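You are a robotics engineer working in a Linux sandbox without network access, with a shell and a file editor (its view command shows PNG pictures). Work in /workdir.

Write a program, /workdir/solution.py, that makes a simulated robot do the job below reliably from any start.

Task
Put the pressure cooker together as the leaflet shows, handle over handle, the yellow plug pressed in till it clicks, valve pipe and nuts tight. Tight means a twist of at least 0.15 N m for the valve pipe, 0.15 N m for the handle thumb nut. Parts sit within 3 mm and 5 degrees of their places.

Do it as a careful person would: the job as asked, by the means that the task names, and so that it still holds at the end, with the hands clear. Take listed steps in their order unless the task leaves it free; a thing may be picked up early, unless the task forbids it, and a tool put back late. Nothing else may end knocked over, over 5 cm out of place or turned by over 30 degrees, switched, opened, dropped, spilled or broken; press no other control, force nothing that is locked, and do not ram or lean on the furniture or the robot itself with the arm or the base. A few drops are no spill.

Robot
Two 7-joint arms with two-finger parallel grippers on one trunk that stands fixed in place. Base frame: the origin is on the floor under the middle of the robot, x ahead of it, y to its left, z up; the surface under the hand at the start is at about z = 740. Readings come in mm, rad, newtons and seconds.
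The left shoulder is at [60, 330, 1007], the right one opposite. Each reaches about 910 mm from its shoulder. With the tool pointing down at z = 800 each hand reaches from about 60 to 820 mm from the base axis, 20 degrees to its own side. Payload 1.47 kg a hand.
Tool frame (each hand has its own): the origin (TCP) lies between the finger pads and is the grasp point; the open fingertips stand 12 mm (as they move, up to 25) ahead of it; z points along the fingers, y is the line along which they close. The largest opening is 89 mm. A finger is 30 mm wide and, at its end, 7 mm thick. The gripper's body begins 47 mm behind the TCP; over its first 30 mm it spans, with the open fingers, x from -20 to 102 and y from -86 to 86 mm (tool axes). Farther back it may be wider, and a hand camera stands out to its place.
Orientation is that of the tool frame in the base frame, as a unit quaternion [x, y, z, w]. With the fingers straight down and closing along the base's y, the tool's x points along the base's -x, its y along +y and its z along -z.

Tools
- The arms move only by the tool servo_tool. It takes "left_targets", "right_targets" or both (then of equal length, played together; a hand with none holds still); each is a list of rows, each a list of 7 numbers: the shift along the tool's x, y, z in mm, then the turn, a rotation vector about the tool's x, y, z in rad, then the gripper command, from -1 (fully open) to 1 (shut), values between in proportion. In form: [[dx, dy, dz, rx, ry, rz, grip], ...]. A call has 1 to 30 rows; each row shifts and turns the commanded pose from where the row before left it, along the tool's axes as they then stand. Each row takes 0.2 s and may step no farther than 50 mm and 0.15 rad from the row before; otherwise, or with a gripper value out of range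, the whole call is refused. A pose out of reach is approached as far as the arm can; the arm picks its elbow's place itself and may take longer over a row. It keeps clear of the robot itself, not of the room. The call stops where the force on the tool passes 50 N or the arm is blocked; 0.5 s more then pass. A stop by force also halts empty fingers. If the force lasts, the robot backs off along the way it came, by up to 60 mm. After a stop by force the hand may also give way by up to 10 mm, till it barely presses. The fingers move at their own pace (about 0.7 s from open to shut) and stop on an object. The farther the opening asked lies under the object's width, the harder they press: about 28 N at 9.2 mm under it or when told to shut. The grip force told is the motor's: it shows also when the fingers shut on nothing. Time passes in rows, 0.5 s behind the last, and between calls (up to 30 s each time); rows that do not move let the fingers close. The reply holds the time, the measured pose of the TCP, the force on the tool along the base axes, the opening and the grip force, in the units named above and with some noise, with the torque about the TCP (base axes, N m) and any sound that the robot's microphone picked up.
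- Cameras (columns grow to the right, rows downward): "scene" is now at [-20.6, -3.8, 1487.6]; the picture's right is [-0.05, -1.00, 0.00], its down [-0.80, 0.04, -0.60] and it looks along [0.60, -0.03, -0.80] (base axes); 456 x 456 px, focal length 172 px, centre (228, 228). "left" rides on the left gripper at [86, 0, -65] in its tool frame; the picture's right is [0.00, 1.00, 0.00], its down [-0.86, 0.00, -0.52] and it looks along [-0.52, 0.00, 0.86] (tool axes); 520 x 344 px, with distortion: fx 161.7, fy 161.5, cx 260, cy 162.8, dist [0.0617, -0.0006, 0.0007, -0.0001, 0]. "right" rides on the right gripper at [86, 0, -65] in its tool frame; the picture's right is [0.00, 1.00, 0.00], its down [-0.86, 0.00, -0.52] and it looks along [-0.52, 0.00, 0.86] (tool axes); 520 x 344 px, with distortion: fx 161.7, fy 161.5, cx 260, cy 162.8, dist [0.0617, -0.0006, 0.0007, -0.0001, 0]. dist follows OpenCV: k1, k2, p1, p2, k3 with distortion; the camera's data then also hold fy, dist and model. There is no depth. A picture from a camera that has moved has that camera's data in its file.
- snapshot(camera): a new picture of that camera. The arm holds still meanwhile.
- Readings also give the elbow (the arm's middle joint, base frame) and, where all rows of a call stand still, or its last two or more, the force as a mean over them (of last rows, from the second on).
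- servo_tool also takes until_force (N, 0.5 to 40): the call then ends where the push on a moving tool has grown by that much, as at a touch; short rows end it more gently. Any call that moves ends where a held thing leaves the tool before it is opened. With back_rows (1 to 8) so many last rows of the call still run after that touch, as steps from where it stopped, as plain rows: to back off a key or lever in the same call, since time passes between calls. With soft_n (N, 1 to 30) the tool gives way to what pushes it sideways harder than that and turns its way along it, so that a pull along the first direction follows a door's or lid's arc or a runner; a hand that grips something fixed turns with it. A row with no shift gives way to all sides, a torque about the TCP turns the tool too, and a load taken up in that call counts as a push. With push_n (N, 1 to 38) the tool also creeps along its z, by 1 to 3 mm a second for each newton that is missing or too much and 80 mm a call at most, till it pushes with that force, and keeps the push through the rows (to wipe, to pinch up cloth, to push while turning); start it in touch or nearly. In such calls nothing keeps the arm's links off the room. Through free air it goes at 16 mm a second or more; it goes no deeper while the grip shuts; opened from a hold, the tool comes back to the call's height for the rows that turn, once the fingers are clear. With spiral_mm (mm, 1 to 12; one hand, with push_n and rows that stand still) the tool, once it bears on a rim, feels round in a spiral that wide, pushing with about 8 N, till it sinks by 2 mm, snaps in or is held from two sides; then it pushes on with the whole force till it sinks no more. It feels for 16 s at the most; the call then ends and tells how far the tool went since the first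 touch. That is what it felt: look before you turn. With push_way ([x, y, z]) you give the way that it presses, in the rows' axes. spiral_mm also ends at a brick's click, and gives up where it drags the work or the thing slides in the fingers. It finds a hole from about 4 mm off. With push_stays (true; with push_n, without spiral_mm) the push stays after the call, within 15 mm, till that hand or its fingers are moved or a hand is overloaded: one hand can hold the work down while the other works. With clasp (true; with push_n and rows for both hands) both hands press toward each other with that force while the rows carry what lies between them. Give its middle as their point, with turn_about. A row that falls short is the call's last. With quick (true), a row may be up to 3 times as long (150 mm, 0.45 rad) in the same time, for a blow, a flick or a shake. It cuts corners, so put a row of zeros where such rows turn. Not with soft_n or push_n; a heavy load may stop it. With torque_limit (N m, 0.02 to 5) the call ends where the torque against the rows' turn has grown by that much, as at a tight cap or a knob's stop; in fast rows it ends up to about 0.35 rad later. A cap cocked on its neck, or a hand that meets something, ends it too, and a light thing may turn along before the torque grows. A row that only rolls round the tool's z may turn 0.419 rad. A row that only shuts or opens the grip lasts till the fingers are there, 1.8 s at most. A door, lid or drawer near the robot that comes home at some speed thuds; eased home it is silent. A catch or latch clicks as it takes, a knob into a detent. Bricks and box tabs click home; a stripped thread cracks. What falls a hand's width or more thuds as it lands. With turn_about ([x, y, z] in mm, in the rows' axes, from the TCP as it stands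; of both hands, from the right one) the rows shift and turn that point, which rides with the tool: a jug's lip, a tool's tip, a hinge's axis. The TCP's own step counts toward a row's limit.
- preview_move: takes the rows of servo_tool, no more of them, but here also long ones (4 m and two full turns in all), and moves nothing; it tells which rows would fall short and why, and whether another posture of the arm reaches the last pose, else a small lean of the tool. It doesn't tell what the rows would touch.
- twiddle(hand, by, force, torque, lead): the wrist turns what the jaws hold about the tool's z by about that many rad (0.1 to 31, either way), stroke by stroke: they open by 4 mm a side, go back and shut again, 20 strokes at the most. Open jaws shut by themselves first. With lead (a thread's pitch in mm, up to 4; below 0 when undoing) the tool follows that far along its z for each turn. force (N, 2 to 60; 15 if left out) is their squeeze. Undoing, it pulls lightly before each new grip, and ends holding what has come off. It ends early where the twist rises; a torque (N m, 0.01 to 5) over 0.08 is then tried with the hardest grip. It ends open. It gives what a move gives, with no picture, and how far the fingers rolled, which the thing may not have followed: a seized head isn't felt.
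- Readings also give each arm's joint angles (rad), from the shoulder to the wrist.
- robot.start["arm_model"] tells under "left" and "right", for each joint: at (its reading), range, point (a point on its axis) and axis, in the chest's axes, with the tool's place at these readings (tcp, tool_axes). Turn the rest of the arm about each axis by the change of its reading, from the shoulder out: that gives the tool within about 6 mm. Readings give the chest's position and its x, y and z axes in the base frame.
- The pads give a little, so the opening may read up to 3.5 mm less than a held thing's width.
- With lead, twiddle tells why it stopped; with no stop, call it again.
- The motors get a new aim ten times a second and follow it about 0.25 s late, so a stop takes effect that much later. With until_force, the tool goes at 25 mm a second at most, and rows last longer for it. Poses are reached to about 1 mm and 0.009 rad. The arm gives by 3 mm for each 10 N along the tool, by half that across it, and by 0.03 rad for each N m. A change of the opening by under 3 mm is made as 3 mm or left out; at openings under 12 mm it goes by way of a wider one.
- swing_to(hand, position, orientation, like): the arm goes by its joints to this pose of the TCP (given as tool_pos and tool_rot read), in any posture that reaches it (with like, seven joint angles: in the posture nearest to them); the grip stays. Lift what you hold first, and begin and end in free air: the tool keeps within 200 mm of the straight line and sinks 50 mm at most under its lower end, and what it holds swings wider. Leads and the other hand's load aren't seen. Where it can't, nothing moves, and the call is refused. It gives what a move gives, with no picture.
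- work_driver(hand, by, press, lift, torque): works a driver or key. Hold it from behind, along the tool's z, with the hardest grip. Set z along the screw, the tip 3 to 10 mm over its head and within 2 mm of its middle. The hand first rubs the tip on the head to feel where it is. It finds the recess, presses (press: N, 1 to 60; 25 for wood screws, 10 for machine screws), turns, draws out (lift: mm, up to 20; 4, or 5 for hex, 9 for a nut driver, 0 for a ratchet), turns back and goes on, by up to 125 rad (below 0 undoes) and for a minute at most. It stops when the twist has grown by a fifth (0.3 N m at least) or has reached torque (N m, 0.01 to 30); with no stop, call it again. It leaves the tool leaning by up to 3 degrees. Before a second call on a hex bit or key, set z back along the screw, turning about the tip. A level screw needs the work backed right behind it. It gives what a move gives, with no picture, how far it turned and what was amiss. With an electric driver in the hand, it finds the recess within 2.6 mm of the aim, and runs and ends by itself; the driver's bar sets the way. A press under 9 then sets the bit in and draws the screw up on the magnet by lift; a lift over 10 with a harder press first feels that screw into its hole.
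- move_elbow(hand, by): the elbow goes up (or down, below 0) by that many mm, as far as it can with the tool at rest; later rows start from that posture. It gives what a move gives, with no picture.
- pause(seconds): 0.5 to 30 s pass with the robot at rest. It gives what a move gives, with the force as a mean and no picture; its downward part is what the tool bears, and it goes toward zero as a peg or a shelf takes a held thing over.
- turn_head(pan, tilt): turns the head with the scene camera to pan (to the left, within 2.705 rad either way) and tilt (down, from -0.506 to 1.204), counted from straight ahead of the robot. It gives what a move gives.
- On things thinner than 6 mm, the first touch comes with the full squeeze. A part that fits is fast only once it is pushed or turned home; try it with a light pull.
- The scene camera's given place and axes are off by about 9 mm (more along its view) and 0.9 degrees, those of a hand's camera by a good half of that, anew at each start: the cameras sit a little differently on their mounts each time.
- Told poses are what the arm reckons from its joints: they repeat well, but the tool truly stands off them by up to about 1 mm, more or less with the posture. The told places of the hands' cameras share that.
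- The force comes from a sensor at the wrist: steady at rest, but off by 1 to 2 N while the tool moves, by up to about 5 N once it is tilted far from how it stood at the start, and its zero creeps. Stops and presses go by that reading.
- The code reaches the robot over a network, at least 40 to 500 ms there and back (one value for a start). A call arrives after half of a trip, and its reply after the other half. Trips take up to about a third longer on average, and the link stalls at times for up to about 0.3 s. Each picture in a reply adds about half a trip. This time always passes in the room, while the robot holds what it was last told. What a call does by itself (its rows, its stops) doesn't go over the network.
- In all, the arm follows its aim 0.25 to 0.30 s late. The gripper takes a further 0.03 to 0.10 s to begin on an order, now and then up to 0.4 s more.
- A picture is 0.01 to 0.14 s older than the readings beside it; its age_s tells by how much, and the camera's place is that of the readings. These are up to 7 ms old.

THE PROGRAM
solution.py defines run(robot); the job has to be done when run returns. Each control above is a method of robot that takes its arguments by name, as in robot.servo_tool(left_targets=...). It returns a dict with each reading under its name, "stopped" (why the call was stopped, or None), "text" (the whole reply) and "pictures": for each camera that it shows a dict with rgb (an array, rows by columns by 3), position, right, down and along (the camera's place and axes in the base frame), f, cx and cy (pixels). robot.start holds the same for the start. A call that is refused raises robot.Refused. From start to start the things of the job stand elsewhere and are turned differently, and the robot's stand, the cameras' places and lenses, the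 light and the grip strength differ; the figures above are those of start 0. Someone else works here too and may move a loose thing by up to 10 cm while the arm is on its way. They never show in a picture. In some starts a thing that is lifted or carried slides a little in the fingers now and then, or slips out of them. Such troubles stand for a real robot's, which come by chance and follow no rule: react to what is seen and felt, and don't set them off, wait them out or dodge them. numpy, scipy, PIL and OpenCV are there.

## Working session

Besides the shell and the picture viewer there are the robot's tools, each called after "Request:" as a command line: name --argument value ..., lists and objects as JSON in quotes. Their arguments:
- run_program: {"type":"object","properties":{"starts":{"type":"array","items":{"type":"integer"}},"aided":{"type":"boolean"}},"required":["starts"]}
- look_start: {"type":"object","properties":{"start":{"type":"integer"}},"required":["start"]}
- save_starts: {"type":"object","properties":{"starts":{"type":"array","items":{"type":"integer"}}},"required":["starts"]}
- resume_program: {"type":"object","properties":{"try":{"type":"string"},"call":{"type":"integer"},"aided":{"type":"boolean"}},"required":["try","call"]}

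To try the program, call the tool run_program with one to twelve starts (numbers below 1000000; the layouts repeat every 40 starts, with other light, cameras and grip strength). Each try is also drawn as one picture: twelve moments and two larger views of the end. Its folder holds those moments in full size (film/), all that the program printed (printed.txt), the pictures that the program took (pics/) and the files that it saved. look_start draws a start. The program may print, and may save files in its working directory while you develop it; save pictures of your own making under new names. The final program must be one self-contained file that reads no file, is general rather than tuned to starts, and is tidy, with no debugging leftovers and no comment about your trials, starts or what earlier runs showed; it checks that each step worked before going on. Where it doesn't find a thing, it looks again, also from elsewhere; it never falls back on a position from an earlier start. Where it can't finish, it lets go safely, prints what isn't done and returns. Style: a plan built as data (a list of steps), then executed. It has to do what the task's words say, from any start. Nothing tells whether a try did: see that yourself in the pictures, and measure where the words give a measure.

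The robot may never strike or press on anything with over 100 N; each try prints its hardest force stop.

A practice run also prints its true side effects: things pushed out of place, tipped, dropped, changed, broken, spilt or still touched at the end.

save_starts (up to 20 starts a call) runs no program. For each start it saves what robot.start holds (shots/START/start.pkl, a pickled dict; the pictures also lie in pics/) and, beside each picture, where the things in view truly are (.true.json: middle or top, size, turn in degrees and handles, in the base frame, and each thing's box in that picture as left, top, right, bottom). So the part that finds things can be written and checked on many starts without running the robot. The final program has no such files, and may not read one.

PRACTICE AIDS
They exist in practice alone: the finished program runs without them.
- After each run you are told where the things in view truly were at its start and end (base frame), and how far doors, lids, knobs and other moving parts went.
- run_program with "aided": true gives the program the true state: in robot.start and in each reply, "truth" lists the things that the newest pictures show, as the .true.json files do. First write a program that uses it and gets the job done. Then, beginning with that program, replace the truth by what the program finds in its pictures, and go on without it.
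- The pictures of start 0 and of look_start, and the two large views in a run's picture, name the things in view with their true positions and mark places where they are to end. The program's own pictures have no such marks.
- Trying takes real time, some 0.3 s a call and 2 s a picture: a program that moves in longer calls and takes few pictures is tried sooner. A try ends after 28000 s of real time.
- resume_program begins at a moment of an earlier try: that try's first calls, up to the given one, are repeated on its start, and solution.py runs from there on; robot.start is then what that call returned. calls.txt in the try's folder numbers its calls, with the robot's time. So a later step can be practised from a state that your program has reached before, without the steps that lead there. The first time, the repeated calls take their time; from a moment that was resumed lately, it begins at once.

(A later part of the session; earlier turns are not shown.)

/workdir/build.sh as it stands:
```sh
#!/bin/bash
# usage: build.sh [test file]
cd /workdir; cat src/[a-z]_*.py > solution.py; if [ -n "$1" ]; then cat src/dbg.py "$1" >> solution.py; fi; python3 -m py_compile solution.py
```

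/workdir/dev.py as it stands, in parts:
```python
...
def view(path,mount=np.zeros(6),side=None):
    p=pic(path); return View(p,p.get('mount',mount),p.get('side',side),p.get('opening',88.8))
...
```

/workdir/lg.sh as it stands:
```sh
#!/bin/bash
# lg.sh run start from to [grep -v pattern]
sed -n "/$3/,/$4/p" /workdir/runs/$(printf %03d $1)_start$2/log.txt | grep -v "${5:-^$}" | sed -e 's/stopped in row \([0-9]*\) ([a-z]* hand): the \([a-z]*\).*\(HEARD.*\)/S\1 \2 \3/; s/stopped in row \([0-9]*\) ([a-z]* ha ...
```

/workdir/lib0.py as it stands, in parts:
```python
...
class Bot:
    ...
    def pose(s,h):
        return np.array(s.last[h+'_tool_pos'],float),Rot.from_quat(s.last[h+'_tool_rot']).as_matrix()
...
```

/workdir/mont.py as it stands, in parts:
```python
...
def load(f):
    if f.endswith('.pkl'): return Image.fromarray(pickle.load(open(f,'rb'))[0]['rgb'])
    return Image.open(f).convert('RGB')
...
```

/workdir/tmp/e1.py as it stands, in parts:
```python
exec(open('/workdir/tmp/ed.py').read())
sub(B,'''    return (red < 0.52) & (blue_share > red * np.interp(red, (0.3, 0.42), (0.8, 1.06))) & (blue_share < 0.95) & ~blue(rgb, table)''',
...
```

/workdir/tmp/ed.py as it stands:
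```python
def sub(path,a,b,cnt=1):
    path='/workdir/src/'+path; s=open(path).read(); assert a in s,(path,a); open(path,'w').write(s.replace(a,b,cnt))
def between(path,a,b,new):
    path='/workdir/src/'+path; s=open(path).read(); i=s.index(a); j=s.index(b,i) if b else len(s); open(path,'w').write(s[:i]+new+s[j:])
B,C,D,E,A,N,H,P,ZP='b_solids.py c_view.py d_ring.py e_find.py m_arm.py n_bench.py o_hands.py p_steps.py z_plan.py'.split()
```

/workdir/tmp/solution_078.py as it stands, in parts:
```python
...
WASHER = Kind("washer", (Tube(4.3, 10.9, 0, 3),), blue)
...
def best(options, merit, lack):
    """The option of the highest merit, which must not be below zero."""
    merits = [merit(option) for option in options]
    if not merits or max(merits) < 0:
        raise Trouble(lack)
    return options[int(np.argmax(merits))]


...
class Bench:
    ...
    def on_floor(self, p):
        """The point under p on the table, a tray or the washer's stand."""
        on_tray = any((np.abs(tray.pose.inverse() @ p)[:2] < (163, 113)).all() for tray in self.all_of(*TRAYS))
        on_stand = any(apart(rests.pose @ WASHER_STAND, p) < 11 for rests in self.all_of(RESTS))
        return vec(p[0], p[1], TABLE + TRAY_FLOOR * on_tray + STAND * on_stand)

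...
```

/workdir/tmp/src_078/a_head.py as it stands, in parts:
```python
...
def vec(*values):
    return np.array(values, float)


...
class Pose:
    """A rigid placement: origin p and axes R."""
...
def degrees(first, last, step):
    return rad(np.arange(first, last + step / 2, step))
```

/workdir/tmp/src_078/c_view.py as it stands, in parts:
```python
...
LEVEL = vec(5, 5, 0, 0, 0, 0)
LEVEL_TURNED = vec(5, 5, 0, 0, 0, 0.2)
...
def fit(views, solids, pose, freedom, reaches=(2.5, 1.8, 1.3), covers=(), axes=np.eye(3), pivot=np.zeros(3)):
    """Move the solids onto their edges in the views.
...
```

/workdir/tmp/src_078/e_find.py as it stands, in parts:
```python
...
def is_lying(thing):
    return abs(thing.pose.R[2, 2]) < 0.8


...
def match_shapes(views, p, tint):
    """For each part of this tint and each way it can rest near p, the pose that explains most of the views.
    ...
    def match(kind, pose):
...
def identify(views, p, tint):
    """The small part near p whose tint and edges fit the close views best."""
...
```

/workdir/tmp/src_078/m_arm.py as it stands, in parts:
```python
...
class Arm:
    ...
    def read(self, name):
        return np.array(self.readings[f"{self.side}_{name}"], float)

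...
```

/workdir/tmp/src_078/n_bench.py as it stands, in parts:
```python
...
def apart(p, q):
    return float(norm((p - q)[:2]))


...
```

```bash
cd /workdir; python3 - <<'E'
import glob
fs=[f.split('/')[-1][:-4] for f in sorted(glob.glob('runs/078_start155/pics/*.png'))][3:]
L=[l.split() for l in open('runs/078_start155/calls.txt')]
sn=[l for l in L if l[-1]=='snapshot']
m={f:int(s[0]) for f,s in zip(fs,sn)}
print({f:c for f,c in m.items() if 250<=int(f[:3])<=266 or 460<=int(f[:3])<=610})
for a,b in (('254_right','266_right'),('467_right','482_left')):
    print(' | '.join(' '.join(l) for l in L[m[a]-1:m[b]]))
E
cat > solution.py <<'E'
def run(robot):
    print(robot.start.get("stopped"), robot.start.get("right_force"))
E
```

```text
{'250_right': 213, '254_right': 216, '266_right': 228, '462_right': 413, '467_right': 418, '482_left': 432, '485_left': 435, '488_left': 438, '493_right': 442, '497_right': 446, '501_right': 450, '505_right': 454, '509_right': 458, '513_right': 462, '517_right': 466, '524_left': 472, '527_right': 475, '531_right': 479, '535_right': 483, '539_right': 487, '544_right': 492, '555_right': 502, '567_right': 514, '571_left': 518, '588_left': 534, '592_left': 538, '597_left': 543, '606_left': 552}
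216 364.6 s snapshot | 217 366.1 s servo_tool | 218 367.5 s servo_tool | 219 368.4 s servo_tool | 220 369.4 s servo_tool | 221 372.2 s servo_tool | 222 374.2 s servo_tool | 223 375.1 s servo_tool | 224 376.5 s servo_tool | 225 377.6 s servo_tool | 226 379.1 s servo_tool | 227 380.2 s pause | 228 380.4 s snapshot
418 694.5 s snapshot | 419 696.6 s servo_tool | 420 697.5 s servo_tool | 421 698.5 s servo_tool | 422 699.4 s servo_tool | 423 700.3 s servo_tool | 424 701.4 s servo_tool | 425 702.5 s servo_tool | 426 703.9 s servo_tool | 427 705.0 s servo_tool | 428 706.5 s servo_tool | 429 709.2 s servo_tool | 430 712.5 s servo_tool | 431 713.8 s pause | 432 713.9 s snapshot
```

Request:
resume_program --try "078_start155" --call 222

```text
start 155: the program ran to its end; ended at 374 s after 0 calls; force stops 1, the hardest at 50 N; side effects: cooker plug is still touched; picture: runs/080_start155/film.png
truly, at the start (base frame, mm): small pressure cooker pot middle [681.0, -73.0, 805.0], turned 175.0 degrees; lid gasket middle [665.0, -335.0, 756.0], turned -90.0 degrees; small pressure cooker lid middle [694.0, 295.0, 767.0], turned -30.0 degrees; valve washer middle [690.0, -300.0, 753.0], turned -90.0 degrees; valve weight middle [625.0, -335.0, 757.0], turned -90.0 degrees; lid handle middle [499.0, 372.0, 753.0], turned 76.0 degrees; safety plug middle [551.0, -320.0, 752.0], turned -92.0 degrees; valve pipe middle [685.0, -370.0, 759.0], turned -90.0 degrees; handle thumb nut middle [472.0, -292.0, 752.0], turned -64.0 degrees; handle thumb nut middle [510.0, -395.0, 752.0], turned -90.0 degrees; brown tray middle [610.0, 305.0, 746.0], turned -103.0 degrees; beige tray middle [615.0, -335.0, 746.0], turned -90.0 degrees
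truly, at the end (base frame, mm): small pressure cooker pot middle [505.0, 42.0, 805.0], turned 123.0 degrees; lid gasket middle [544.0, -17.0, 861.0], turned -88.0 degrees; small pressure cooker lid middle [531.0, 1.0, 877.0], turned 121.0 degrees; valve washer middle [690.0, -300.0, 753.0], turned -90.0 degrees; valve weight middle [625.0, -335.0, 757.0], turned -90.0 degrees; lid handle middle [499.0, 372.0, 753.0], turned 76.0 degrees; safety plug middle [569.0, -61.0, 884.0], turned -131.0 degrees; valve pipe middle [685.0, -370.0, 759.0], turned -90.0 degrees; handle thumb nut middle [472.0, -292.0, 752.0], turned -64.0 degrees; handle thumb nut middle [510.0, -395.0, 752.0], turned -90.0 degrees; beige tray middle [615.0, -335.0, 746.0], turned -90.0 degrees; brown tray middle [610.0, 305.0, 746.0], turned -103.0 degrees; cooker leaflet middle [1002.0, 5.0, 873.0], turned -90.0 degrees
stopped in row 7 (right hand): the force on the tool passed its limit at 50 N (the readings are from after the stop); the commanded pose is now the measured one [-1.0, -0.9, 2.0]
```

```bash
cd /workdir; ./build.sh; cmp solution.py tmp/solution_078.py && echo restored; grep -h "'push_n': 37" runs/0[5-7]?_start*/log.txt | sed 's/.*push_n.: 37} //' | cut -c1-150 | tail -25
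```

```text
restored
[587.1 -62.8 918.8] F [-11.9  -7.2  37.4] Tz 0.1 w 0.0  HEARD snap
[579.7 -60.8 918.5] F [-12.6  -6.9  36.9] Tz 0.04 w 0.0  HEARD snap
[563.9 -56.4 918.2] F [-12.9  -8.1  36. ] Tz 0.08 w 0.0  HEARD snap
[569.9  31.1 918.6] F [-9.8 -7.4 36.1] Tz 0.03 w 0.0  HEARD snap
[572.2 -52.7 918.5] F [-12.4  -7.9  37.6] Tz 0.1 w 0.0  HEARD snap
[568.  -66.9 918.8] F [-11.2  -6.7  35.7] Tz 0.07 w 0.0  HEARD snap
[ 566.3 -166.3  918.4] F [-10.4  -5.3  36.5] Tz 0.06 w 0.0  HEARD snap
[594.  -62.4 917.9] F [-13.3  -6.9  37.6] Tz 0.05 w 0.0  HEARD snap
[569.7 -61.8 918.3] F [-10.8  -6.5  35.7] Tz 0.03 w 0.0  HEARD snap
[569.1 -62.9 918.2] F [-11.4  -6.4  36.6] Tz -0.14 w 0.0  HEARD snap
[569.2 -60.8 918.5] F [-14.2  -7.   37.9] Tz 0.06 w 0.0  HEARD snap
[571.2 -52.2 917.3] F [-12.2  -7.6  36.6] Tz 0.17 w 0.0  HEARD snap
[567.9 -62.7 917.8] F [-11.2  -6.8  36.7] Tz 0.02 w 0.0  HEARD snap
[568.6 -60.4 918.6] F [-11.7  -7.3  37.5] Tz -0.04 w 0.0  HEARD snap
[580.1 -63.1 918.7] F [-12.5  -6.9  36.7] Tz 0.01 w 0.0  HEARD snap
[568.7 -59.9 918.2] F [-9.3 -6.  37. ] Tz 0.07 w 0.0  HEARD snap
[567.1 -61.5 918.2] F [-13.   -7.4  35.9] Tz 0.06 w 0.0  HEARD snap
[572.5 -52.7 918.5] F [-12.2  -7.   36.9] Tz 0.07 w 0.0  HEARD snap
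[ 568.4 -153.1  916.7] F [-13.3  -5.9  36.6] Tz 0.08 w 0.0  HEARD snap
[567.6 -62.4 918.2] F [-11.3  -6.8  36.2] Tz 0.06 w 0.0  HEARD snap
[567.7 -58.9 917.1] F [-13.   -7.6  36. ] Tz 0.09 w 0.0  HEARD snap
[581.9 -64.4 918.5] F [-10.7  -6.3  36. ] Tz 0.02 w 0.0  HEARD snap
[567.1 -68.4 918.5] F [-13.1  -6.6  38.2] Tz 0.08 w 0.0  HEARD snap
[570.4 -83.5 917. ] F [-13.   -6.6  37.3] Tz 0.07 w 0.0  HEARD snap
[567.6 -11.4 919.8] F [-10.6  -7.1  37.4] Tz 0.02 w 0.0  HEARD snap
```

```bash
cd /workdir; python3 - <<'E'
from PIL import Image, ImageDraw
import glob,re,json,numpy as np
fs=sorted(glob.glob('runs/078_start159/pics/*_right.png'),key=lambda f:int(f.split('/')[-1].split('_')[0]))
hi=[f for f in fs if (lambda p:p[2]>1090 and p[1]<-250)(json.load(open(f[:-4]+'.json'))['position'])]
print([f.split('/')[-1][:-10] for f in hi])
sel=hi[:12] if len(hi)<=12 else [hi[i] for i in np.linspace(0,len(hi)-1,12).astype(int)]
W,H=390,258
im=Image.new('RGB',(W*4,H*3))
for i,f in enumerate(sel):
    p=Image.open(f).resize((W,H)); ImageDraw.Draw(p).text((4,4),f.split('/')[-1],fill=(255,0,0)); im.paste(p,(W*(i%4),H*(i//4)))
im.save('tmp/m.png')
E
```

```text
['000', '008', '138', '398', '676', '695', '722', '752', '781', '800', '826', '870', '894', '913', '942', '985', '1007', '1025', '1051', '1099']
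```

View /workdir/tmp/m.png

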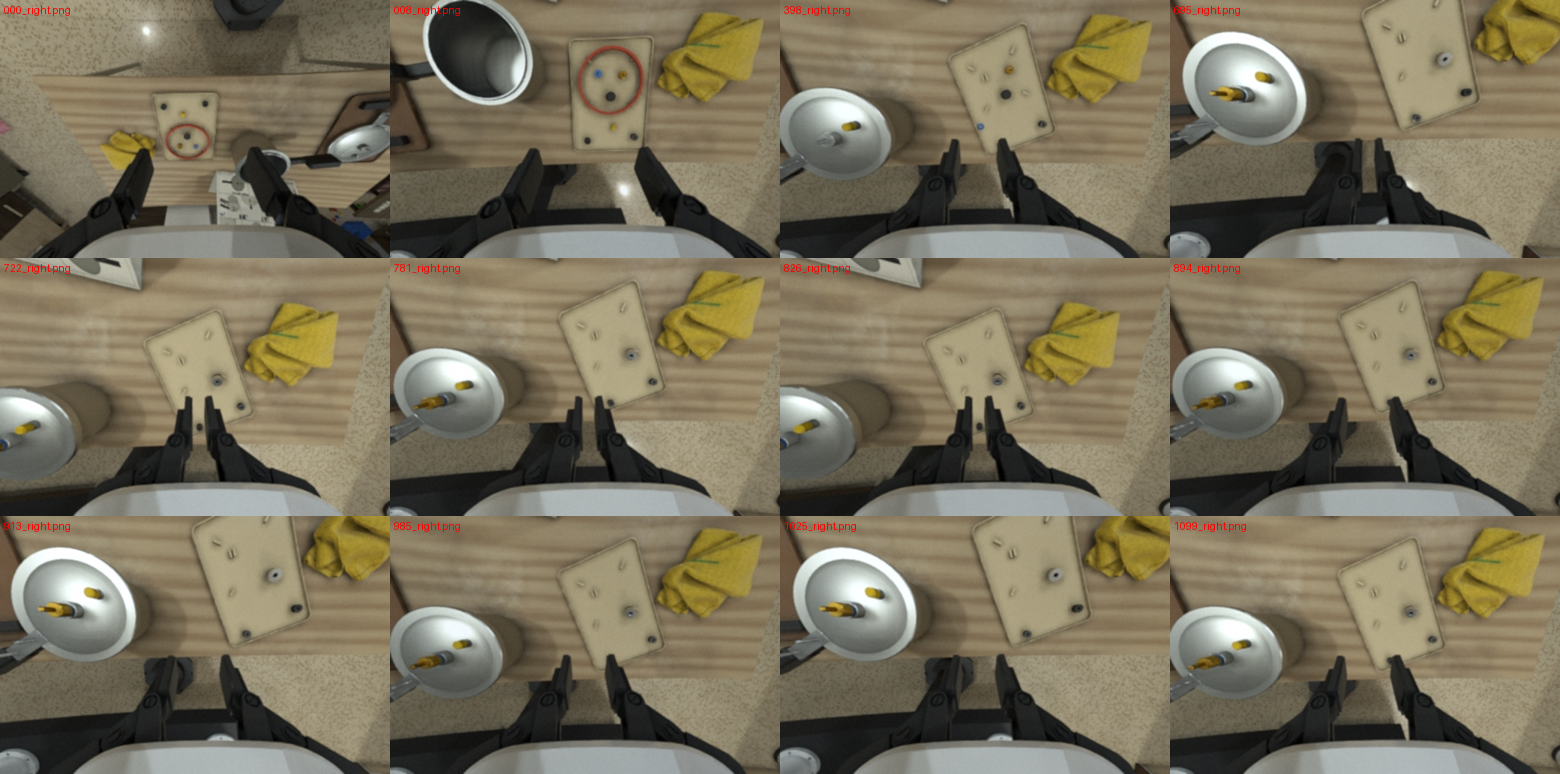

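```bash
cd /workdir; python3 - <<'E'
from PIL import Image, ImageDraw
import glob,re,json,numpy as np
n=lambda f:int(f.split('/')[-1].split('_')[0])
fs=sorted(glob.glob('runs/078_start159/pics/*_right.png'),key=n)
sel=[f for f in fs if 180<n(f)<398 and json.load(open(f[:-4]+'.json'))['position'][1]<-200]
print([(n(f),np.round(json.load(open(f[:-4]+'.json'))['position']).tolist()) for f in sel])
sel=sel[-16:]
W,H=390,258
im=Image.new('RGB',(W*4,H*4))
for i,f in enumerate(sel):
    p=Image.open(f).resize((W,H)); ImageDraw.Draw(p).text((4,4),f.split('/')[-1],fill=(255,0,0)); im.paste(p,(W*(i%4),H*(i//4)))
im.save('tmp/m.png')
E
```

```text
[(191, [703.0, -429.0, 889.0]), (195, [702.0, -323.0, 889.0]), (200, [546.0, -410.0, 889.0]), (204, [547.0, -305.0, 889.0]), (210, [601.0, -430.0, 866.0]), (229, [552.0, -414.0, 887.0]), (234, [553.0, -309.0, 887.0]), (239, [565.0, -304.0, 856.0]), (315, [709.0, -359.0, 889.0]), (319, [709.0, -254.0, 888.0]), (324, [749.0, -450.0, 866.0]), (345, [719.0, -368.0, 881.0]), (349, [720.0, -262.0, 880.0]), (354, [748.0, -450.0, 867.0]), (369, [552.0, -326.0, 881.0]), (373, [552.0, -220.0, 881.0]), (379, [617.0, -338.0, 867.0])]
```

View /workdir/tmp/m.png

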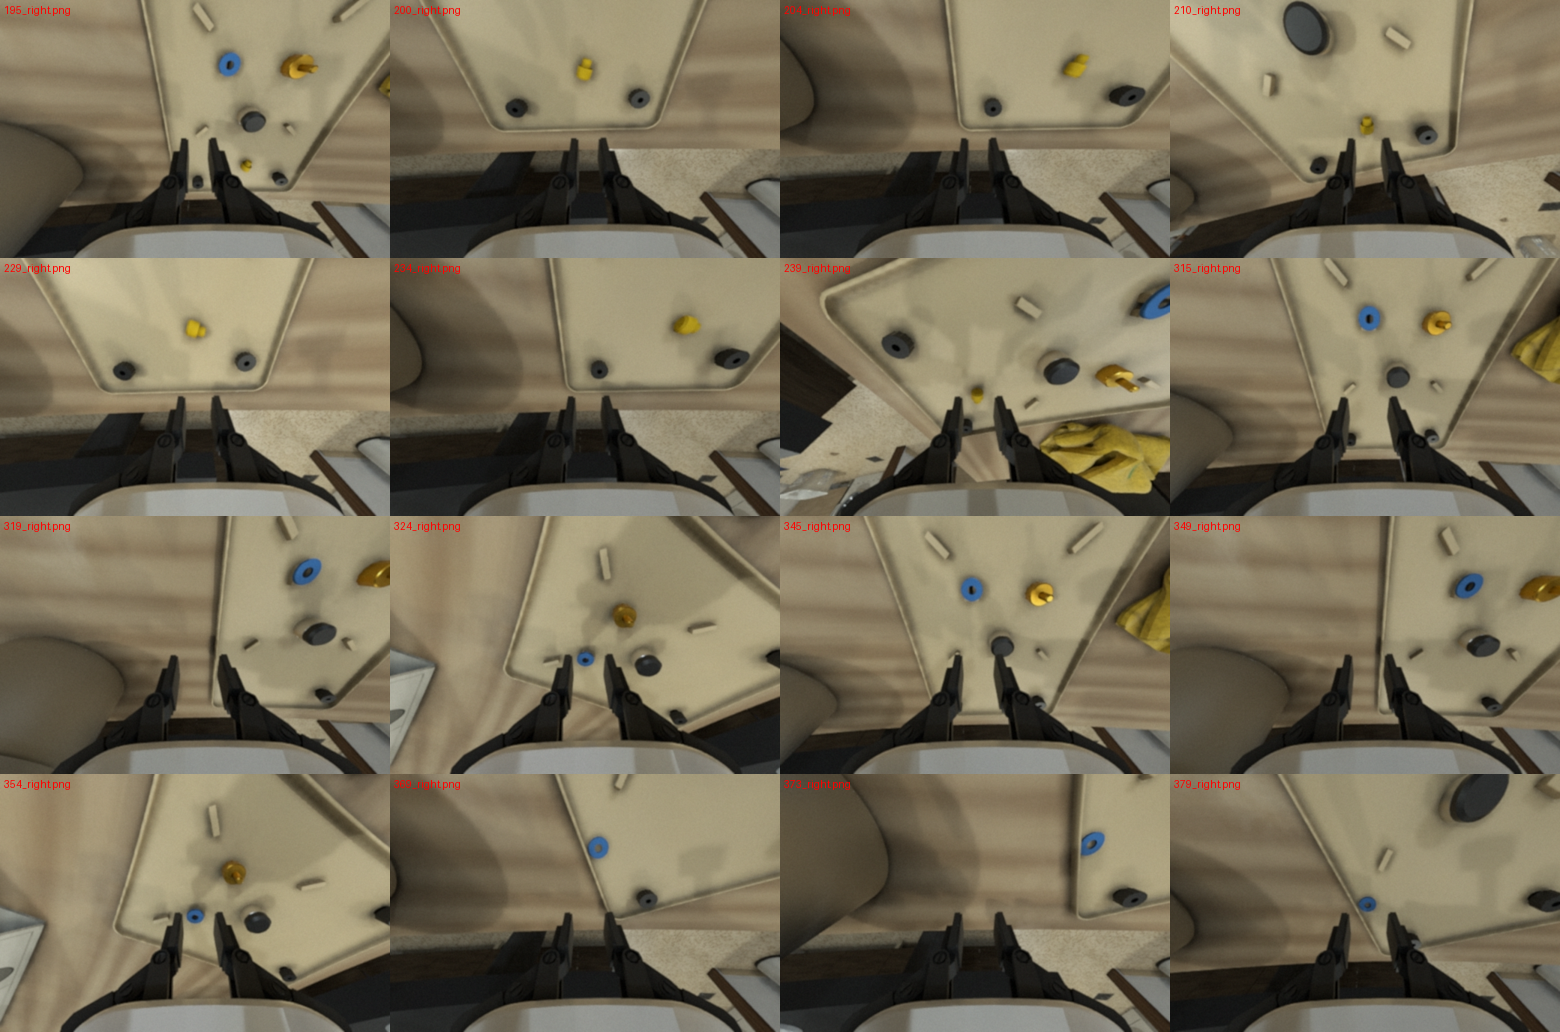

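```bash
cd /workdir; cat dev.py | head -60; sed -n "/def inspect_small/,/def find/p" src/n_bench.py | head -70; sed -n "/^def identify/,/^def /p" src/e_find.py; grep -n "RESTS" src/*.py | cut -c1-170
```

```text
import glob,pickle,json,sys,os
for f in sorted(glob.glob('/workdir/src/[a-z]_*.py')): exec(compile(open(f).read(),f,'exec'))
from PIL import Image
np.set_printoptions(precision=2,suppress=True,linewidth=160)
def pic(path):
    if path.endswith('.pkl'): return pickle.load(open(path,'rb'))[0]
    d=json.load(open(path[:-4]+'.json')); d={k:(np.array(v) if isinstance(v,list) else v) for k,v in d.items()}
    d['rgb']=np.array(Image.open(path).convert('RGB')); return d
def draw(view,items,centre=None,half=None,size=600,gain=1.0,flip=True):
    """items: list of (solids,pose[,others]) or arrays of 3D points"""
    P=[]
    for it in items:
        if isinstance(it,np.ndarray): P.append(view.project(it.reshape(-1,3)))
        else:
            pts,_=view.outline(*it); P.append(view.project(it[1]@pts))
    A=np.concatenate(P) if P else np.zeros((0,2))
    if centre is None: c=(np.nanmin(A,0)+np.nanmax(A,0))/2
    else: c=view.project(np.array(centre,float)) if len(centre)==3 else np.array(centre,float)
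    if half is None: half=np.nanmax(np.abs(A-c))*1.15+4
    s=size/(2*half)*(-1 if flip else 1)
    M=np.array([[s,0,size/2-s*c[0]],[0,s,size/2-s*c[1]]])
    im=np.clip(255*(np.clip(cv2.warpAffine(view.rgb,M,(size,size),flags=cv2.INTER_CUBIC),0,255)/255)**(1/gain),0,255).astype(np.uint8)
    for k,a in enumerate(P):
        for q in a:
            if np.isfinite(q).all(): cv2.circle(im,tuple(np.round((M[:,:2]@q+M[:,2])*16).astype(int).clip(-99999,99999).tolist()),18,[(0,255,0),(255,0,255),(0,255,255)][k%3],-1,cv2.LINE_AA,4)
    return im
def sheet(ims,cols,out='/workdir/tmp/m.png'):
    h=max(i.shape[0] for i in ims); w=max(i.shape[1] for i in ims)
    W=np.zeros((h*((len(ims)+cols-1)//cols),w*cols,3),np.uint8)
    for i,im in enumerate(ims): W[(i//cols)*h:(i//cols)*h+im.shape[0],(i%cols)*w:(i%cols)*w+im.shape[1]]=im
    Image.fromarray(W).save(out)
def gfit(pics,model,x0,reaches=(4,3,2,1.5,1.5),prior=None,mount=None,verbose=True):
    """model(x)->list of (solids,pose); mount(x)->6 vector. shapes may depend on x."""
    x=np.array(x0,float)
    for reach in reaches:
        obs=[]
        for p in pics:
            v=View(p,mount(x))
            for k,(solids,pose) in enumerate(model(x)):
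                eye=pose.inverse()@v.camera.p
                pts,tg=map(np.concatenate,zip(*[e for s in solids for e in s.edges(eye)]))
                keep=v.shows(pose@pts,[(solids,pose)])
                if keep.sum()<3: continue
                uv,n=v.normals(pose,pts[keep],tg[keep]); off,st=v.snap(uv,n,reach)
                J=[]
                for i in range(len(x)):
                    y=x.copy(); y[i]+=1e-4; s2,p2=model(y)[k]
                    q=np.concatenate([e[0] for s in s2 for e in s.edges(eye)])
                    J.append(((View(p,mount(y)).project(p2@q[keep])-uv)*n).sum(1)/1e-4 if len(q)==len(pts) else np.zeros(len(uv)))
                obs.append((np.array(J).T,off,np.sqrt(st/(st+25))))
        J,off,w=map(np.concatenate,zip(*obs)); ok=np.isfinite(J).all(1); J,off,w=J[ok],off[ok],w[ok]
        pr=np.array(prior,float)
        r=least_squares(lambda d:np.r_[w*(J@d-off),(x+d-x0)/pr*.3],np.zeros(len(x)),loss='cauchy',f_scale=reach/6)
        x=x+r.x
    if verbose: print('n',len(off),'med',np.median(np.abs(J@r.x-off)).round(2))
    return x

def view(path,mount=np.zeros(6),side=None):
    p=pic(path); return View(p,p.get('mount',mount),p.get('side',side),p.get('opening',88.8))
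KINDS={k.name:k for k in (*TRAYS,RESTS,LEAFLET,POT,GASKET,LID,HANDLE,*SMALL)}
    def inspect_small(self, arm, thing, yaw):
        """Look at a small part from above and from the side. It is forgotten unless it shows."""
        p = thing.middle
        self.things = [other for other in self.things if other is not thing]
        views = [self.look_over(arm, p, 135, yaw)]
        thing = min(self.note_small_parts(views[0], 150), key=lambda other: apart(other.middle, p), default=None)
        if thing is None or apart(thing.middle, p) > 20:
            return None
        poses = [arm.aim @ Pose((0, side, -height)) for height in (0, 35) for side in (-105, 105)]
        poses = [pose for pose in poses if self.is_roomy(arm, pose) and not any(
            hidden(*cover, circle(thing.middle, 20)[0], (pose @ CAMERAS[arm.side]).p).any() for cover in self.covers())]
        if poses:
            self.travel(arm, poses[0])
            views.append(arm.look())
        seen = identify(views, self.on_floor(thing.middle), thing.kind.tint)
        thing.kind, thing.pose, thing.inspected = seen.kind, seen.pose, True
        return thing

    def inspect(self, arm, thing, yaw=np.pi):
        """Look closely at the thing. Returns it as it is seen now, or None."""
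        if thing.kind in SMALL:
            return self.inspect_small(arm, thing, yaw)
        if thing.kind is GASKET:
            pose, misfit = fit_ring(self.look_round(arm, thing.middle), thing.pose, True)
            thing.pose = pose if misfit < 0.6 else thing.pose
            return thing if misfit < 0.6 else None
        if thing.kind is HANDLE:
            view = self.look_across(arm, thing, thing.middle, 190)
            thing.pose = spot_handle(view, self.on_floor, self.covers())[0] or thing.pose
        else:
            view = self.look_across(arm, thing, thing.pose @ vec(55, 0, LIP if thing.kind is POT else 15), 200)
        return thing if self.track(view, thing, thing.kind in (POT, LID)) < 25 else None

    def find(self, kind, arm=None):
def identify(views, p, tint):
    """The small part near p whose tint and edges fit the close views best."""
    def rated(match):
        kind, pose = match.thing.kind, match.thing.pose
        pose, share = fit(views, kind.solids, pose, LEVEL_TURNED if is_lying(match.thing) else LEVEL, (1.6, 1.2),
                          pivot=Z * kind.height / 2)
        return match.gain * (0.6 + share), Thing(kind, pose)

    return max(map(rated, match_shapes(views, p, tint)), key=lambda rating: rating[0])[1]


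def spot_gasket(view, z):
src/b_solids.py:205:RESTS = Kind("rests", (Box(66, 84, 26, 44, 0, TRAY_FLOOR + STAND),
src/dbg.py:99:    kinds={k.name:k for k in (*TRAYS,RESTS,LEAFLET,POT,GASKET,LID,HANDLE,*SMALL)}
src/n_bench.py:63:        on_stand = any(apart(rests.pose @ WASHER_STAND, p) < 11 for rests in self.all_of(RESTS))
src/n_bench.py:191:            self.put(RESTS, self.one(TRAYS[0]).pose)
src/o_hands.py:79:        if on_stand and abs(np.sin(2 * (grip.pose.yaw - self.one(RESTS).pose.yaw))) > 0.28:
src/p_steps.py:396:                    for other in self.all_of(*TRAYS, RESTS, *SMALL)]
```

```bash
cd /workdir; W=170 ./lg.sh 079 159 "===== put the washer" "> insert" | tail -22
```

```text
./lg.sh: line 3: printf: 079: invalid octal number
sed: can't read /workdir/runs/007_start159/log.txt: No such file or directory
```

```bash
cd /workdir; sed -n 56,70p src/n_bench.py; sed -n 150,197p src/n_bench.py; sed -n 200,207p src/b_solids.py; sed -n "/^def match_shapes/,/^def identify/p" src/e_find.py; python3 - <<'E'
exec(open('dev.py').read())
st=pickle.load(open('runs/079_start159/state_8.pkl','rb'))
for n,p,R,m in st['things']: print(n,p,round(np.degrees(Pose(p,R).yaw),1))
M=st['mounts']['right']
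for a,b in((315,319),(345,349)):
    vs=[view(f'runs/078_start159/pics/{k}_right.png',M,'right') for k in (a,b)]
    for z in (744,752):
        t=identify(vs,vec(690,-359,z),blue); print(a,z,t.kind.name,t.pose.p,np.degrees(t.pose.tilt))
E
```

```text
    def covers(self, but=None):
        return [(thing.solids, thing.pose) for thing in self.all_of(POT, LID) if thing is not but]

    def on_floor(self, p):
        """The point under p on the table, a tray or the washer's stand."""
        on_tray = any((np.abs(tray.pose.inverse() @ p)[:2] < (163, 113)).all() for tray in self.all_of(*TRAYS))
        on_stand = any(apart(rests.pose @ WASHER_STAND, p) < 11 for rests in self.all_of(RESTS))
        return vec(p[0], p[1], TABLE + TRAY_FLOOR * on_tray + STAND * on_stand)

    def is_open_table(self, p):
        """Whether what shows at p can be a loose part: no mirror image in the pot, shadow of the lid or print."""
        return (all(apart(p, pot.pose.p) > 95 for pot in self.all_of(POT))
                and all(apart(p, lid.pose.p) > 120 or LID in self.fitted for lid in self.all_of(LID))
                and all(LEAFLET.solids[0].gap((p - leaflet.pose.p)[None]) > 15 for leaflet in self.all_of(LEAFLET)))
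        """Put what the view shows of the small parts in place of what was known there."""
        found = small_parts(view, self.on_floor, self.covers(), within)
        for thing in self.all_of(*SMALL):
            in_sight = apart(thing.middle, view.camera.p) < within - 10 and view.shows(
                circle(thing.middle, 24)[0], self.covers()).all()
            if in_sight or any(apart(thing.middle, other.middle) < 16 for other in found):
                self.things.remove(thing)
        found = [thing for thing in found if self.is_open_table(thing.middle)]
        self.things += found
        return found

    def survey(self, shift=STATION_SHIFTS[0]):
        """Look over the whole table, and note all that is not yet part of the cooker."""
        views = []
        for side, eye in STATIONS:
            self.travel(self.arms[side], camera_at(eye + shift, np.pi, rad(20)))
            views.append(self.arms[side].look())
        left, right, middle = views

        def note(kind, findings, least):
            pose, merit = max(findings, key=lambda finding: finding[1])
            if merit > least:
                self.put(kind, pose)

        if LID in self.fitted:
            pose, score = spot_round(middle, LID, TABLE + LID_SEAT)
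            if score > 0.2 and apart(pose.p, self.one(LID).pose.p) > 20:
                self.put(LID, pose)
                self.one(POT).pose.p = pose.p - Z * LID_SEAT
        else:
            note(POT, [spot_round(middle, POT, TABLE)], 0.2)
            note(LID, [spot_round(left, LID, TABLE + TRAY_FLOOR, self.covers(self.one(LID)))], 0.2)
        if GASKET not in self.fitted:
            heights = TABLE + vec(TRAY_FLOOR + STAND, FLANGE)
            note(GASKET, [spot_gasket(view, z) for view in (right, middle) for z in heights], 0.4)
        for tray, view, kind in zip(TRAYS, (right, left), (GASKET, LID)):
            if self.one(tray):
                self.put(tray, spot_tray(view, tray, self.one(tray).pose.p, 12, self.covers()))
            elif self.one(kind):
                self.put(tray, spot_tray(view, tray, self.one(kind).pose.p - X * 45, 100, self.covers()))
        if self.one(TRAYS[0]):
            self.put(RESTS, self.one(TRAYS[0]).pose)
        if all(map(self.one, TRAYS)):
            self.put(LEAFLET, Pose(np.mean([tray.pose.p for tray in self.all_of(*TRAYS)], 0)))
        if HANDLE not in self.fitted:
            note(HANDLE, [spot_handle(view, self.on_floor, self.covers()) for view in views], 0.1)
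        for view in (left, middle, right):
            self.note_small_parts(view, 330)
    return (Box(-150, 150, -half, 3 - half, TRAY_FLOOR, TRAY_RIM), Box(-150, 150, half - 3, half, TRAY_FLOOR, TRAY_RIM),
            Box(-165, -162, -100, 100, TRAY_FLOOR, TRAY_RIM), Box(162, 165, -100, 100, TRAY_FLOOR, TRAY_RIM))


TRAYS = Kind("tray of the gasket", tray_rims(115)), Kind("tray of the lid", tray_rims(120))
RESTS = Kind("rests", (Box(66, 84, 26, 44, 0, TRAY_FLOOR + STAND),
                       *(Box(x - 10, x + 10, y - 10, y + 10, 0, 20) for x in (-13, 113) for y in (-63, 63))))
LEAFLET = Kind("leaflet", (Box(255, 420, -280, 280, 0, 350),))  # the room that it may take up behind the two trays
def match_shapes(views, p, tint):
    """For each part of this tint and each way it can rest near p, the pose that explains most of the views.

    Gives the area that it explains, the area that it should, and the part; the best comes first.
    """
    patches, matches = [evidence(view, p, tint) for view in views], []

    def match(kind, pose):
        gains, full = 0, 0
        for view, (patch, votes) in zip(views, patches):
            for vote, face, worth in zip(votes, faces(kind, pose, patch, view.camera.p), (1, 0.5)):
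                gains = gains + cv2.matchTemplate(vote, face.astype(np.float32), cv2.TM_CCORR)
                full += worth * face.sum()
        shift = PATCH[30:-30, 30:-30].reshape(-1, 3)[gains.argmax()]
        return Match(gains.max() * (1 if pose.tilt < 0.1 else 0.96), full, Thing(kind, pose.shifted(0.92 * shift)))

    for kind in (kind for kind in SMALL if kind.tint is tint):
        for group in attitudes(kind):
            matches.append(max((match(kind, attitude.shifted(p)) for attitude in group), key=lambda found: found.gain))
    return sorted(matches, key=lambda found: -found.gain)


def small_parts(view, on_floor, covers, within):
    """The small parts that lie within this distance of the camera's foot. From afar, colour counts more than shape."""
    matches, found = [], []
    for tint in (yellow, blue, black, grey):
        size, share = (50, -0.1) if tint in (yellow, blue) and view.camera.p[2] > TABLE + 300 else (80, 0.35)
        for blob, area in blobs(view, tint, (size, 1500), covers):
            p = view.on_level(blob.mean(0)[None], TABLE + 12)[0]
            if norm((p - view.camera.p)[:2]) < within:
                match = match_shapes([view], on_floor(p), black if tint is grey else tint)[0]
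                matches += [match] * bool(match.gain > share * max(match.full, area))
    for match in sorted(matches, key=lambda match: -match.gain):
        if all(norm(match.thing.middle - other.middle) > 14 for other in found):
            found.append(match.thing)
    return found


def identify(views, p, tint):
pot [542.08 -40.92 740.  ] 120.0
tray of the gasket [ 615.8  -390.75  740.  ] 0.3
tray of the lid [625.73 285.4  740.  ] 4.5
rests [ 615.8  -390.75  740.  ] 0.3
leaflet [620.77 -52.68 740.  ] 0.0
handle [488.75 431.82 744.  ] -85.7
gasket [540.66 -39.92 857.3 ] 0.0
lid [542.08 -40.92 853.3 ] 120.7
weight [ 625.43 -394.72  744.  ] 0.0
washer [ 689.15 -359.37  752.  ] 0.0
valve pipe [ 683.73 -428.99  744.  ] 0.0
nut [ 495.62 -472.64  744.  ] 0.0
nut [ 485.54 -323.8   744.  ] 0.0
315 744 washer [ 698.01 -366.6   744.  ] 0.0
315 752 washer [ 699.89 -363.53  752.  ] 0.0
345 744 washer [ 698.44 -364.26  744.  ] 0.0
345 752 washer [ 699.96 -363.37  752.  ] 0.0
```

```bash
cd /workdir; cat > tmp/wz.py <<'E'
exec(open('/workdir/dev.py').read())
def rate(views,p):
    def rated(match):
        kind, pose = match.thing.kind, match.thing.pose
        pose, share = fit(views, kind.solids, pose, LEVEL_TURNED if is_lying(match.thing) else LEVEL, (1.6, 1.2), pivot=Z * kind.height / 2)
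        return match.gain * (0.6 + share)
    return max(map(rated, match_shapes(views, p, blue)))
out={752:[],744:[]}
for d in sorted(glob.glob('runs/05[1689]_start*')+glob.glob('runs/06[28]_start*')+glob.glob('runs/079_start*')):
    prev=None
    for f in sorted(glob.glob(d+'/v*.pkl')):
        p,tr=pickle.load(open(f,'rb'))
        if p.get('where',[''])[-1]=='inspect_small' and prev:
            w=[t for t in tr or [] if t['name']=='valve washer']
            v0=view(prev)
            if w and w[0]['tilt'] in(0,180) and apart(vec(*w[0]['centre']),v0.camera.p)<35 and w[0]['centre'][2]<756 and w[0]['centre'][2]>744:
                z=752 if w[0]['centre'][2]>750 else 744; vs=[v0,view(f)]
                r={h:rate(vs,vec(*w[0]['centre'][:2],h)) for h in(744,752)}
                out[z].append(round(r[752]/r[744],2))
        prev=f
for z in out: print(z,sorted(map(float,out[z])))
M=pickle.load(open('runs/079_start159/state_8.pkl','rb'))['mounts']['right']
for a,b,p in((315,319,(699,-364)),(345,349,(699,-364)),(369,373,(533,-326))):
    vs=[view(f'runs/078_start159/pics/{k}_right.png',M,'right') for k in (a,b)]
    print(a,rate(vs,vec(*p,752))/rate(vs,vec(*p,744)))
E
timeout 560 python3 tmp/wz.py; grep -n "identify(" src/*.py
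```

```text
752 [1.8700000047683716, 1.899999976158142, 1.9199999570846558, 1.940000057220459, 1.9900000095367432, 1.9900000095367432, 2.0, 2.009999990463257, 2.009999990463257, 2.0199999809265137, 2.0199999809265137, 2.0299999713897705, 2.0299999713897705, 2.0399999618530273, 2.059999942779541, 2.059999942779541, 2.069999933242798, 2.069999933242798, 2.0799999237060547, 2.0899999141693115, 2.109999895095825, 2.109999895095825, 2.109999895095825, 2.119999885559082, 2.119999885559082, 2.130000114440918, 2.140000104904175, 2.140000104904175, 2.140000104904175, 2.1700000762939453, 2.1700000762939453, 2.180000066757202, 2.180000066757202, 2.190000057220459, 2.190000057220459, 2.190000057220459, 2.190000057220459, 2.200000047683716, 2.200000047683716, 2.2100000381469727, 2.2200000286102295, 2.2300000190734863, 2.25, 2.259999990463257, 2.259999990463257, 2.2699999809265137, 2.2799999713897705, 2.2799999713897705, 2.2799999713897705, 2.2899999618530273, 2.299999952316284, 2.299999952316284, 2.309999942779541, 2.309999942779541, 2.3299999237060547, 2.3399999141693115, 2.3399999141693115, 2.359999895095825, 2.359999895095825, 2.369999885559082, 2.369999885559082, 2.390000104904175, 2.4600000381469727, 2.5199999809265137]
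744 []
315 2.2052708
345 2.355826
369 0.7372626
src/dbg.py:71:def identify(*a):
src/dbg.py:72:    r=_identify(*a); log('identify',show(r),r.middle); return r
src/e_find.py:125:def identify(views, p, tint):
src/n_bench.py:251:        seen = identify(views, self.on_floor(thing.middle), thing.kind.tint)
```

```bash
cd /workdir; python3 - <<'E'
exec(open('tmp/ed.py').read())
sub(E,'''def identify(views, p, tint):
    """The small part near p whose tint and edges fit the close views best."""''','''def identify(views, places, tint):
    """The small part near one of the places whose tint and edges fit the close views best."""''')
sub(E,'''    return max(map(rated, match_shapes(views, p, tint)), key=lambda rating: rating[0])[1]
''','''    matches = [match for p in places for match in match_shapes(views, p, tint)]
    return max(map(rated, matches), key=lambda rating: rating[0])[1]
''')
sub(N,'''    def on_floor(self, p):
        """The point under p on the table, a tray or the washer's stand."""''','''    def on_floor(self, p, near=11):
        """The point under p on the table, on a tray or, if that is so near, on the washer's stand."""''')
sub(N,"WASHER_STAND, p) < 11 for","WASHER_STAND, p) < near for")
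sub(N,'''        seen = identify(views, self.on_floor(thing.middle), thing.kind.tint)
''','''        places = [self.on_floor(thing.middle)]
        if poses and thing.kind is WASHER:  # two views tell whether it is on its stand, even if the tray has shifted
            places = [self.on_floor(thing.middle, near) for near in (0, 40)]
        seen = identify(views, places, thing.kind.tint)
''')
E
./build.sh; awk 'length>120' solution.py; wc -l solution.py; diff tmp/solution_078.py solution.py; cp solution.py tmp/solution_081.py; rm -rf tmp/src_081; cp -r src tmp/src_081; python3 - <<'E'
exec(open('dev.py').read())
M=pickle.load(open('runs/079_start159/state_8.pkl','rb'))['mounts']['right']
for a,b,p in((315,319,(699,-364)),(369,373,(533,-326))):
    vs=[view(f'runs/078_start159/pics/{k}_right.png',M,'right') for k in (a,b)]
    print(identify(vs,[vec(*p,744),vec(*p,752)],blue).pose.p)
E
```

```text
2087 solution.py
708,709c708,709
< def identify(views, p, tint):
<     """The small part near p whose tint and edges fit the close views best."""
---
> def identify(views, places, tint):
>     """The small part near one of the places whose tint and edges fit the close views best."""
716c716,717
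<     return max(map(rated, match_shapes(views, p, tint)), key=lambda rating: rating[0])[1]
---
>     matches = [match for p in places for match in match_shapes(views, p, tint)]
>     return max(map(rated, matches), key=lambda rating: rating[0])[1]
1053,1054c1054,1055
<     def on_floor(self, p):
<         """The point under p on the table, a tray or the washer's stand."""
---
>     def on_floor(self, p, near=11):
>         """The point under p on the table, on a tray or, if that is so near, on the washer's stand."""
1056c1057
<         on_stand = any(apart(rests.pose @ WASHER_STAND, p) < 11 for rests in self.all_of(RESTS))
---
>         on_stand = any(apart(rests.pose @ WASHER_STAND, p) < near for rests in self.all_of(RESTS))
1244c1245,1248
<         seen = identify(views, self.on_floor(thing.middle), thing.kind.tint)
---
>         places = [self.on_floor(thing.middle)]
>         if poses and thing.kind is WASHER:  # two views tell whether it is on its stand, even if the tray has shifted
>             places = [self.on_floor(thing.middle, near) for near in (0, 40)]
>         seen = identify(views, places, thing.kind.tint)
[ 699.87 -363.57  752.  ]
[ 531.11 -337.41  744.  ]
```

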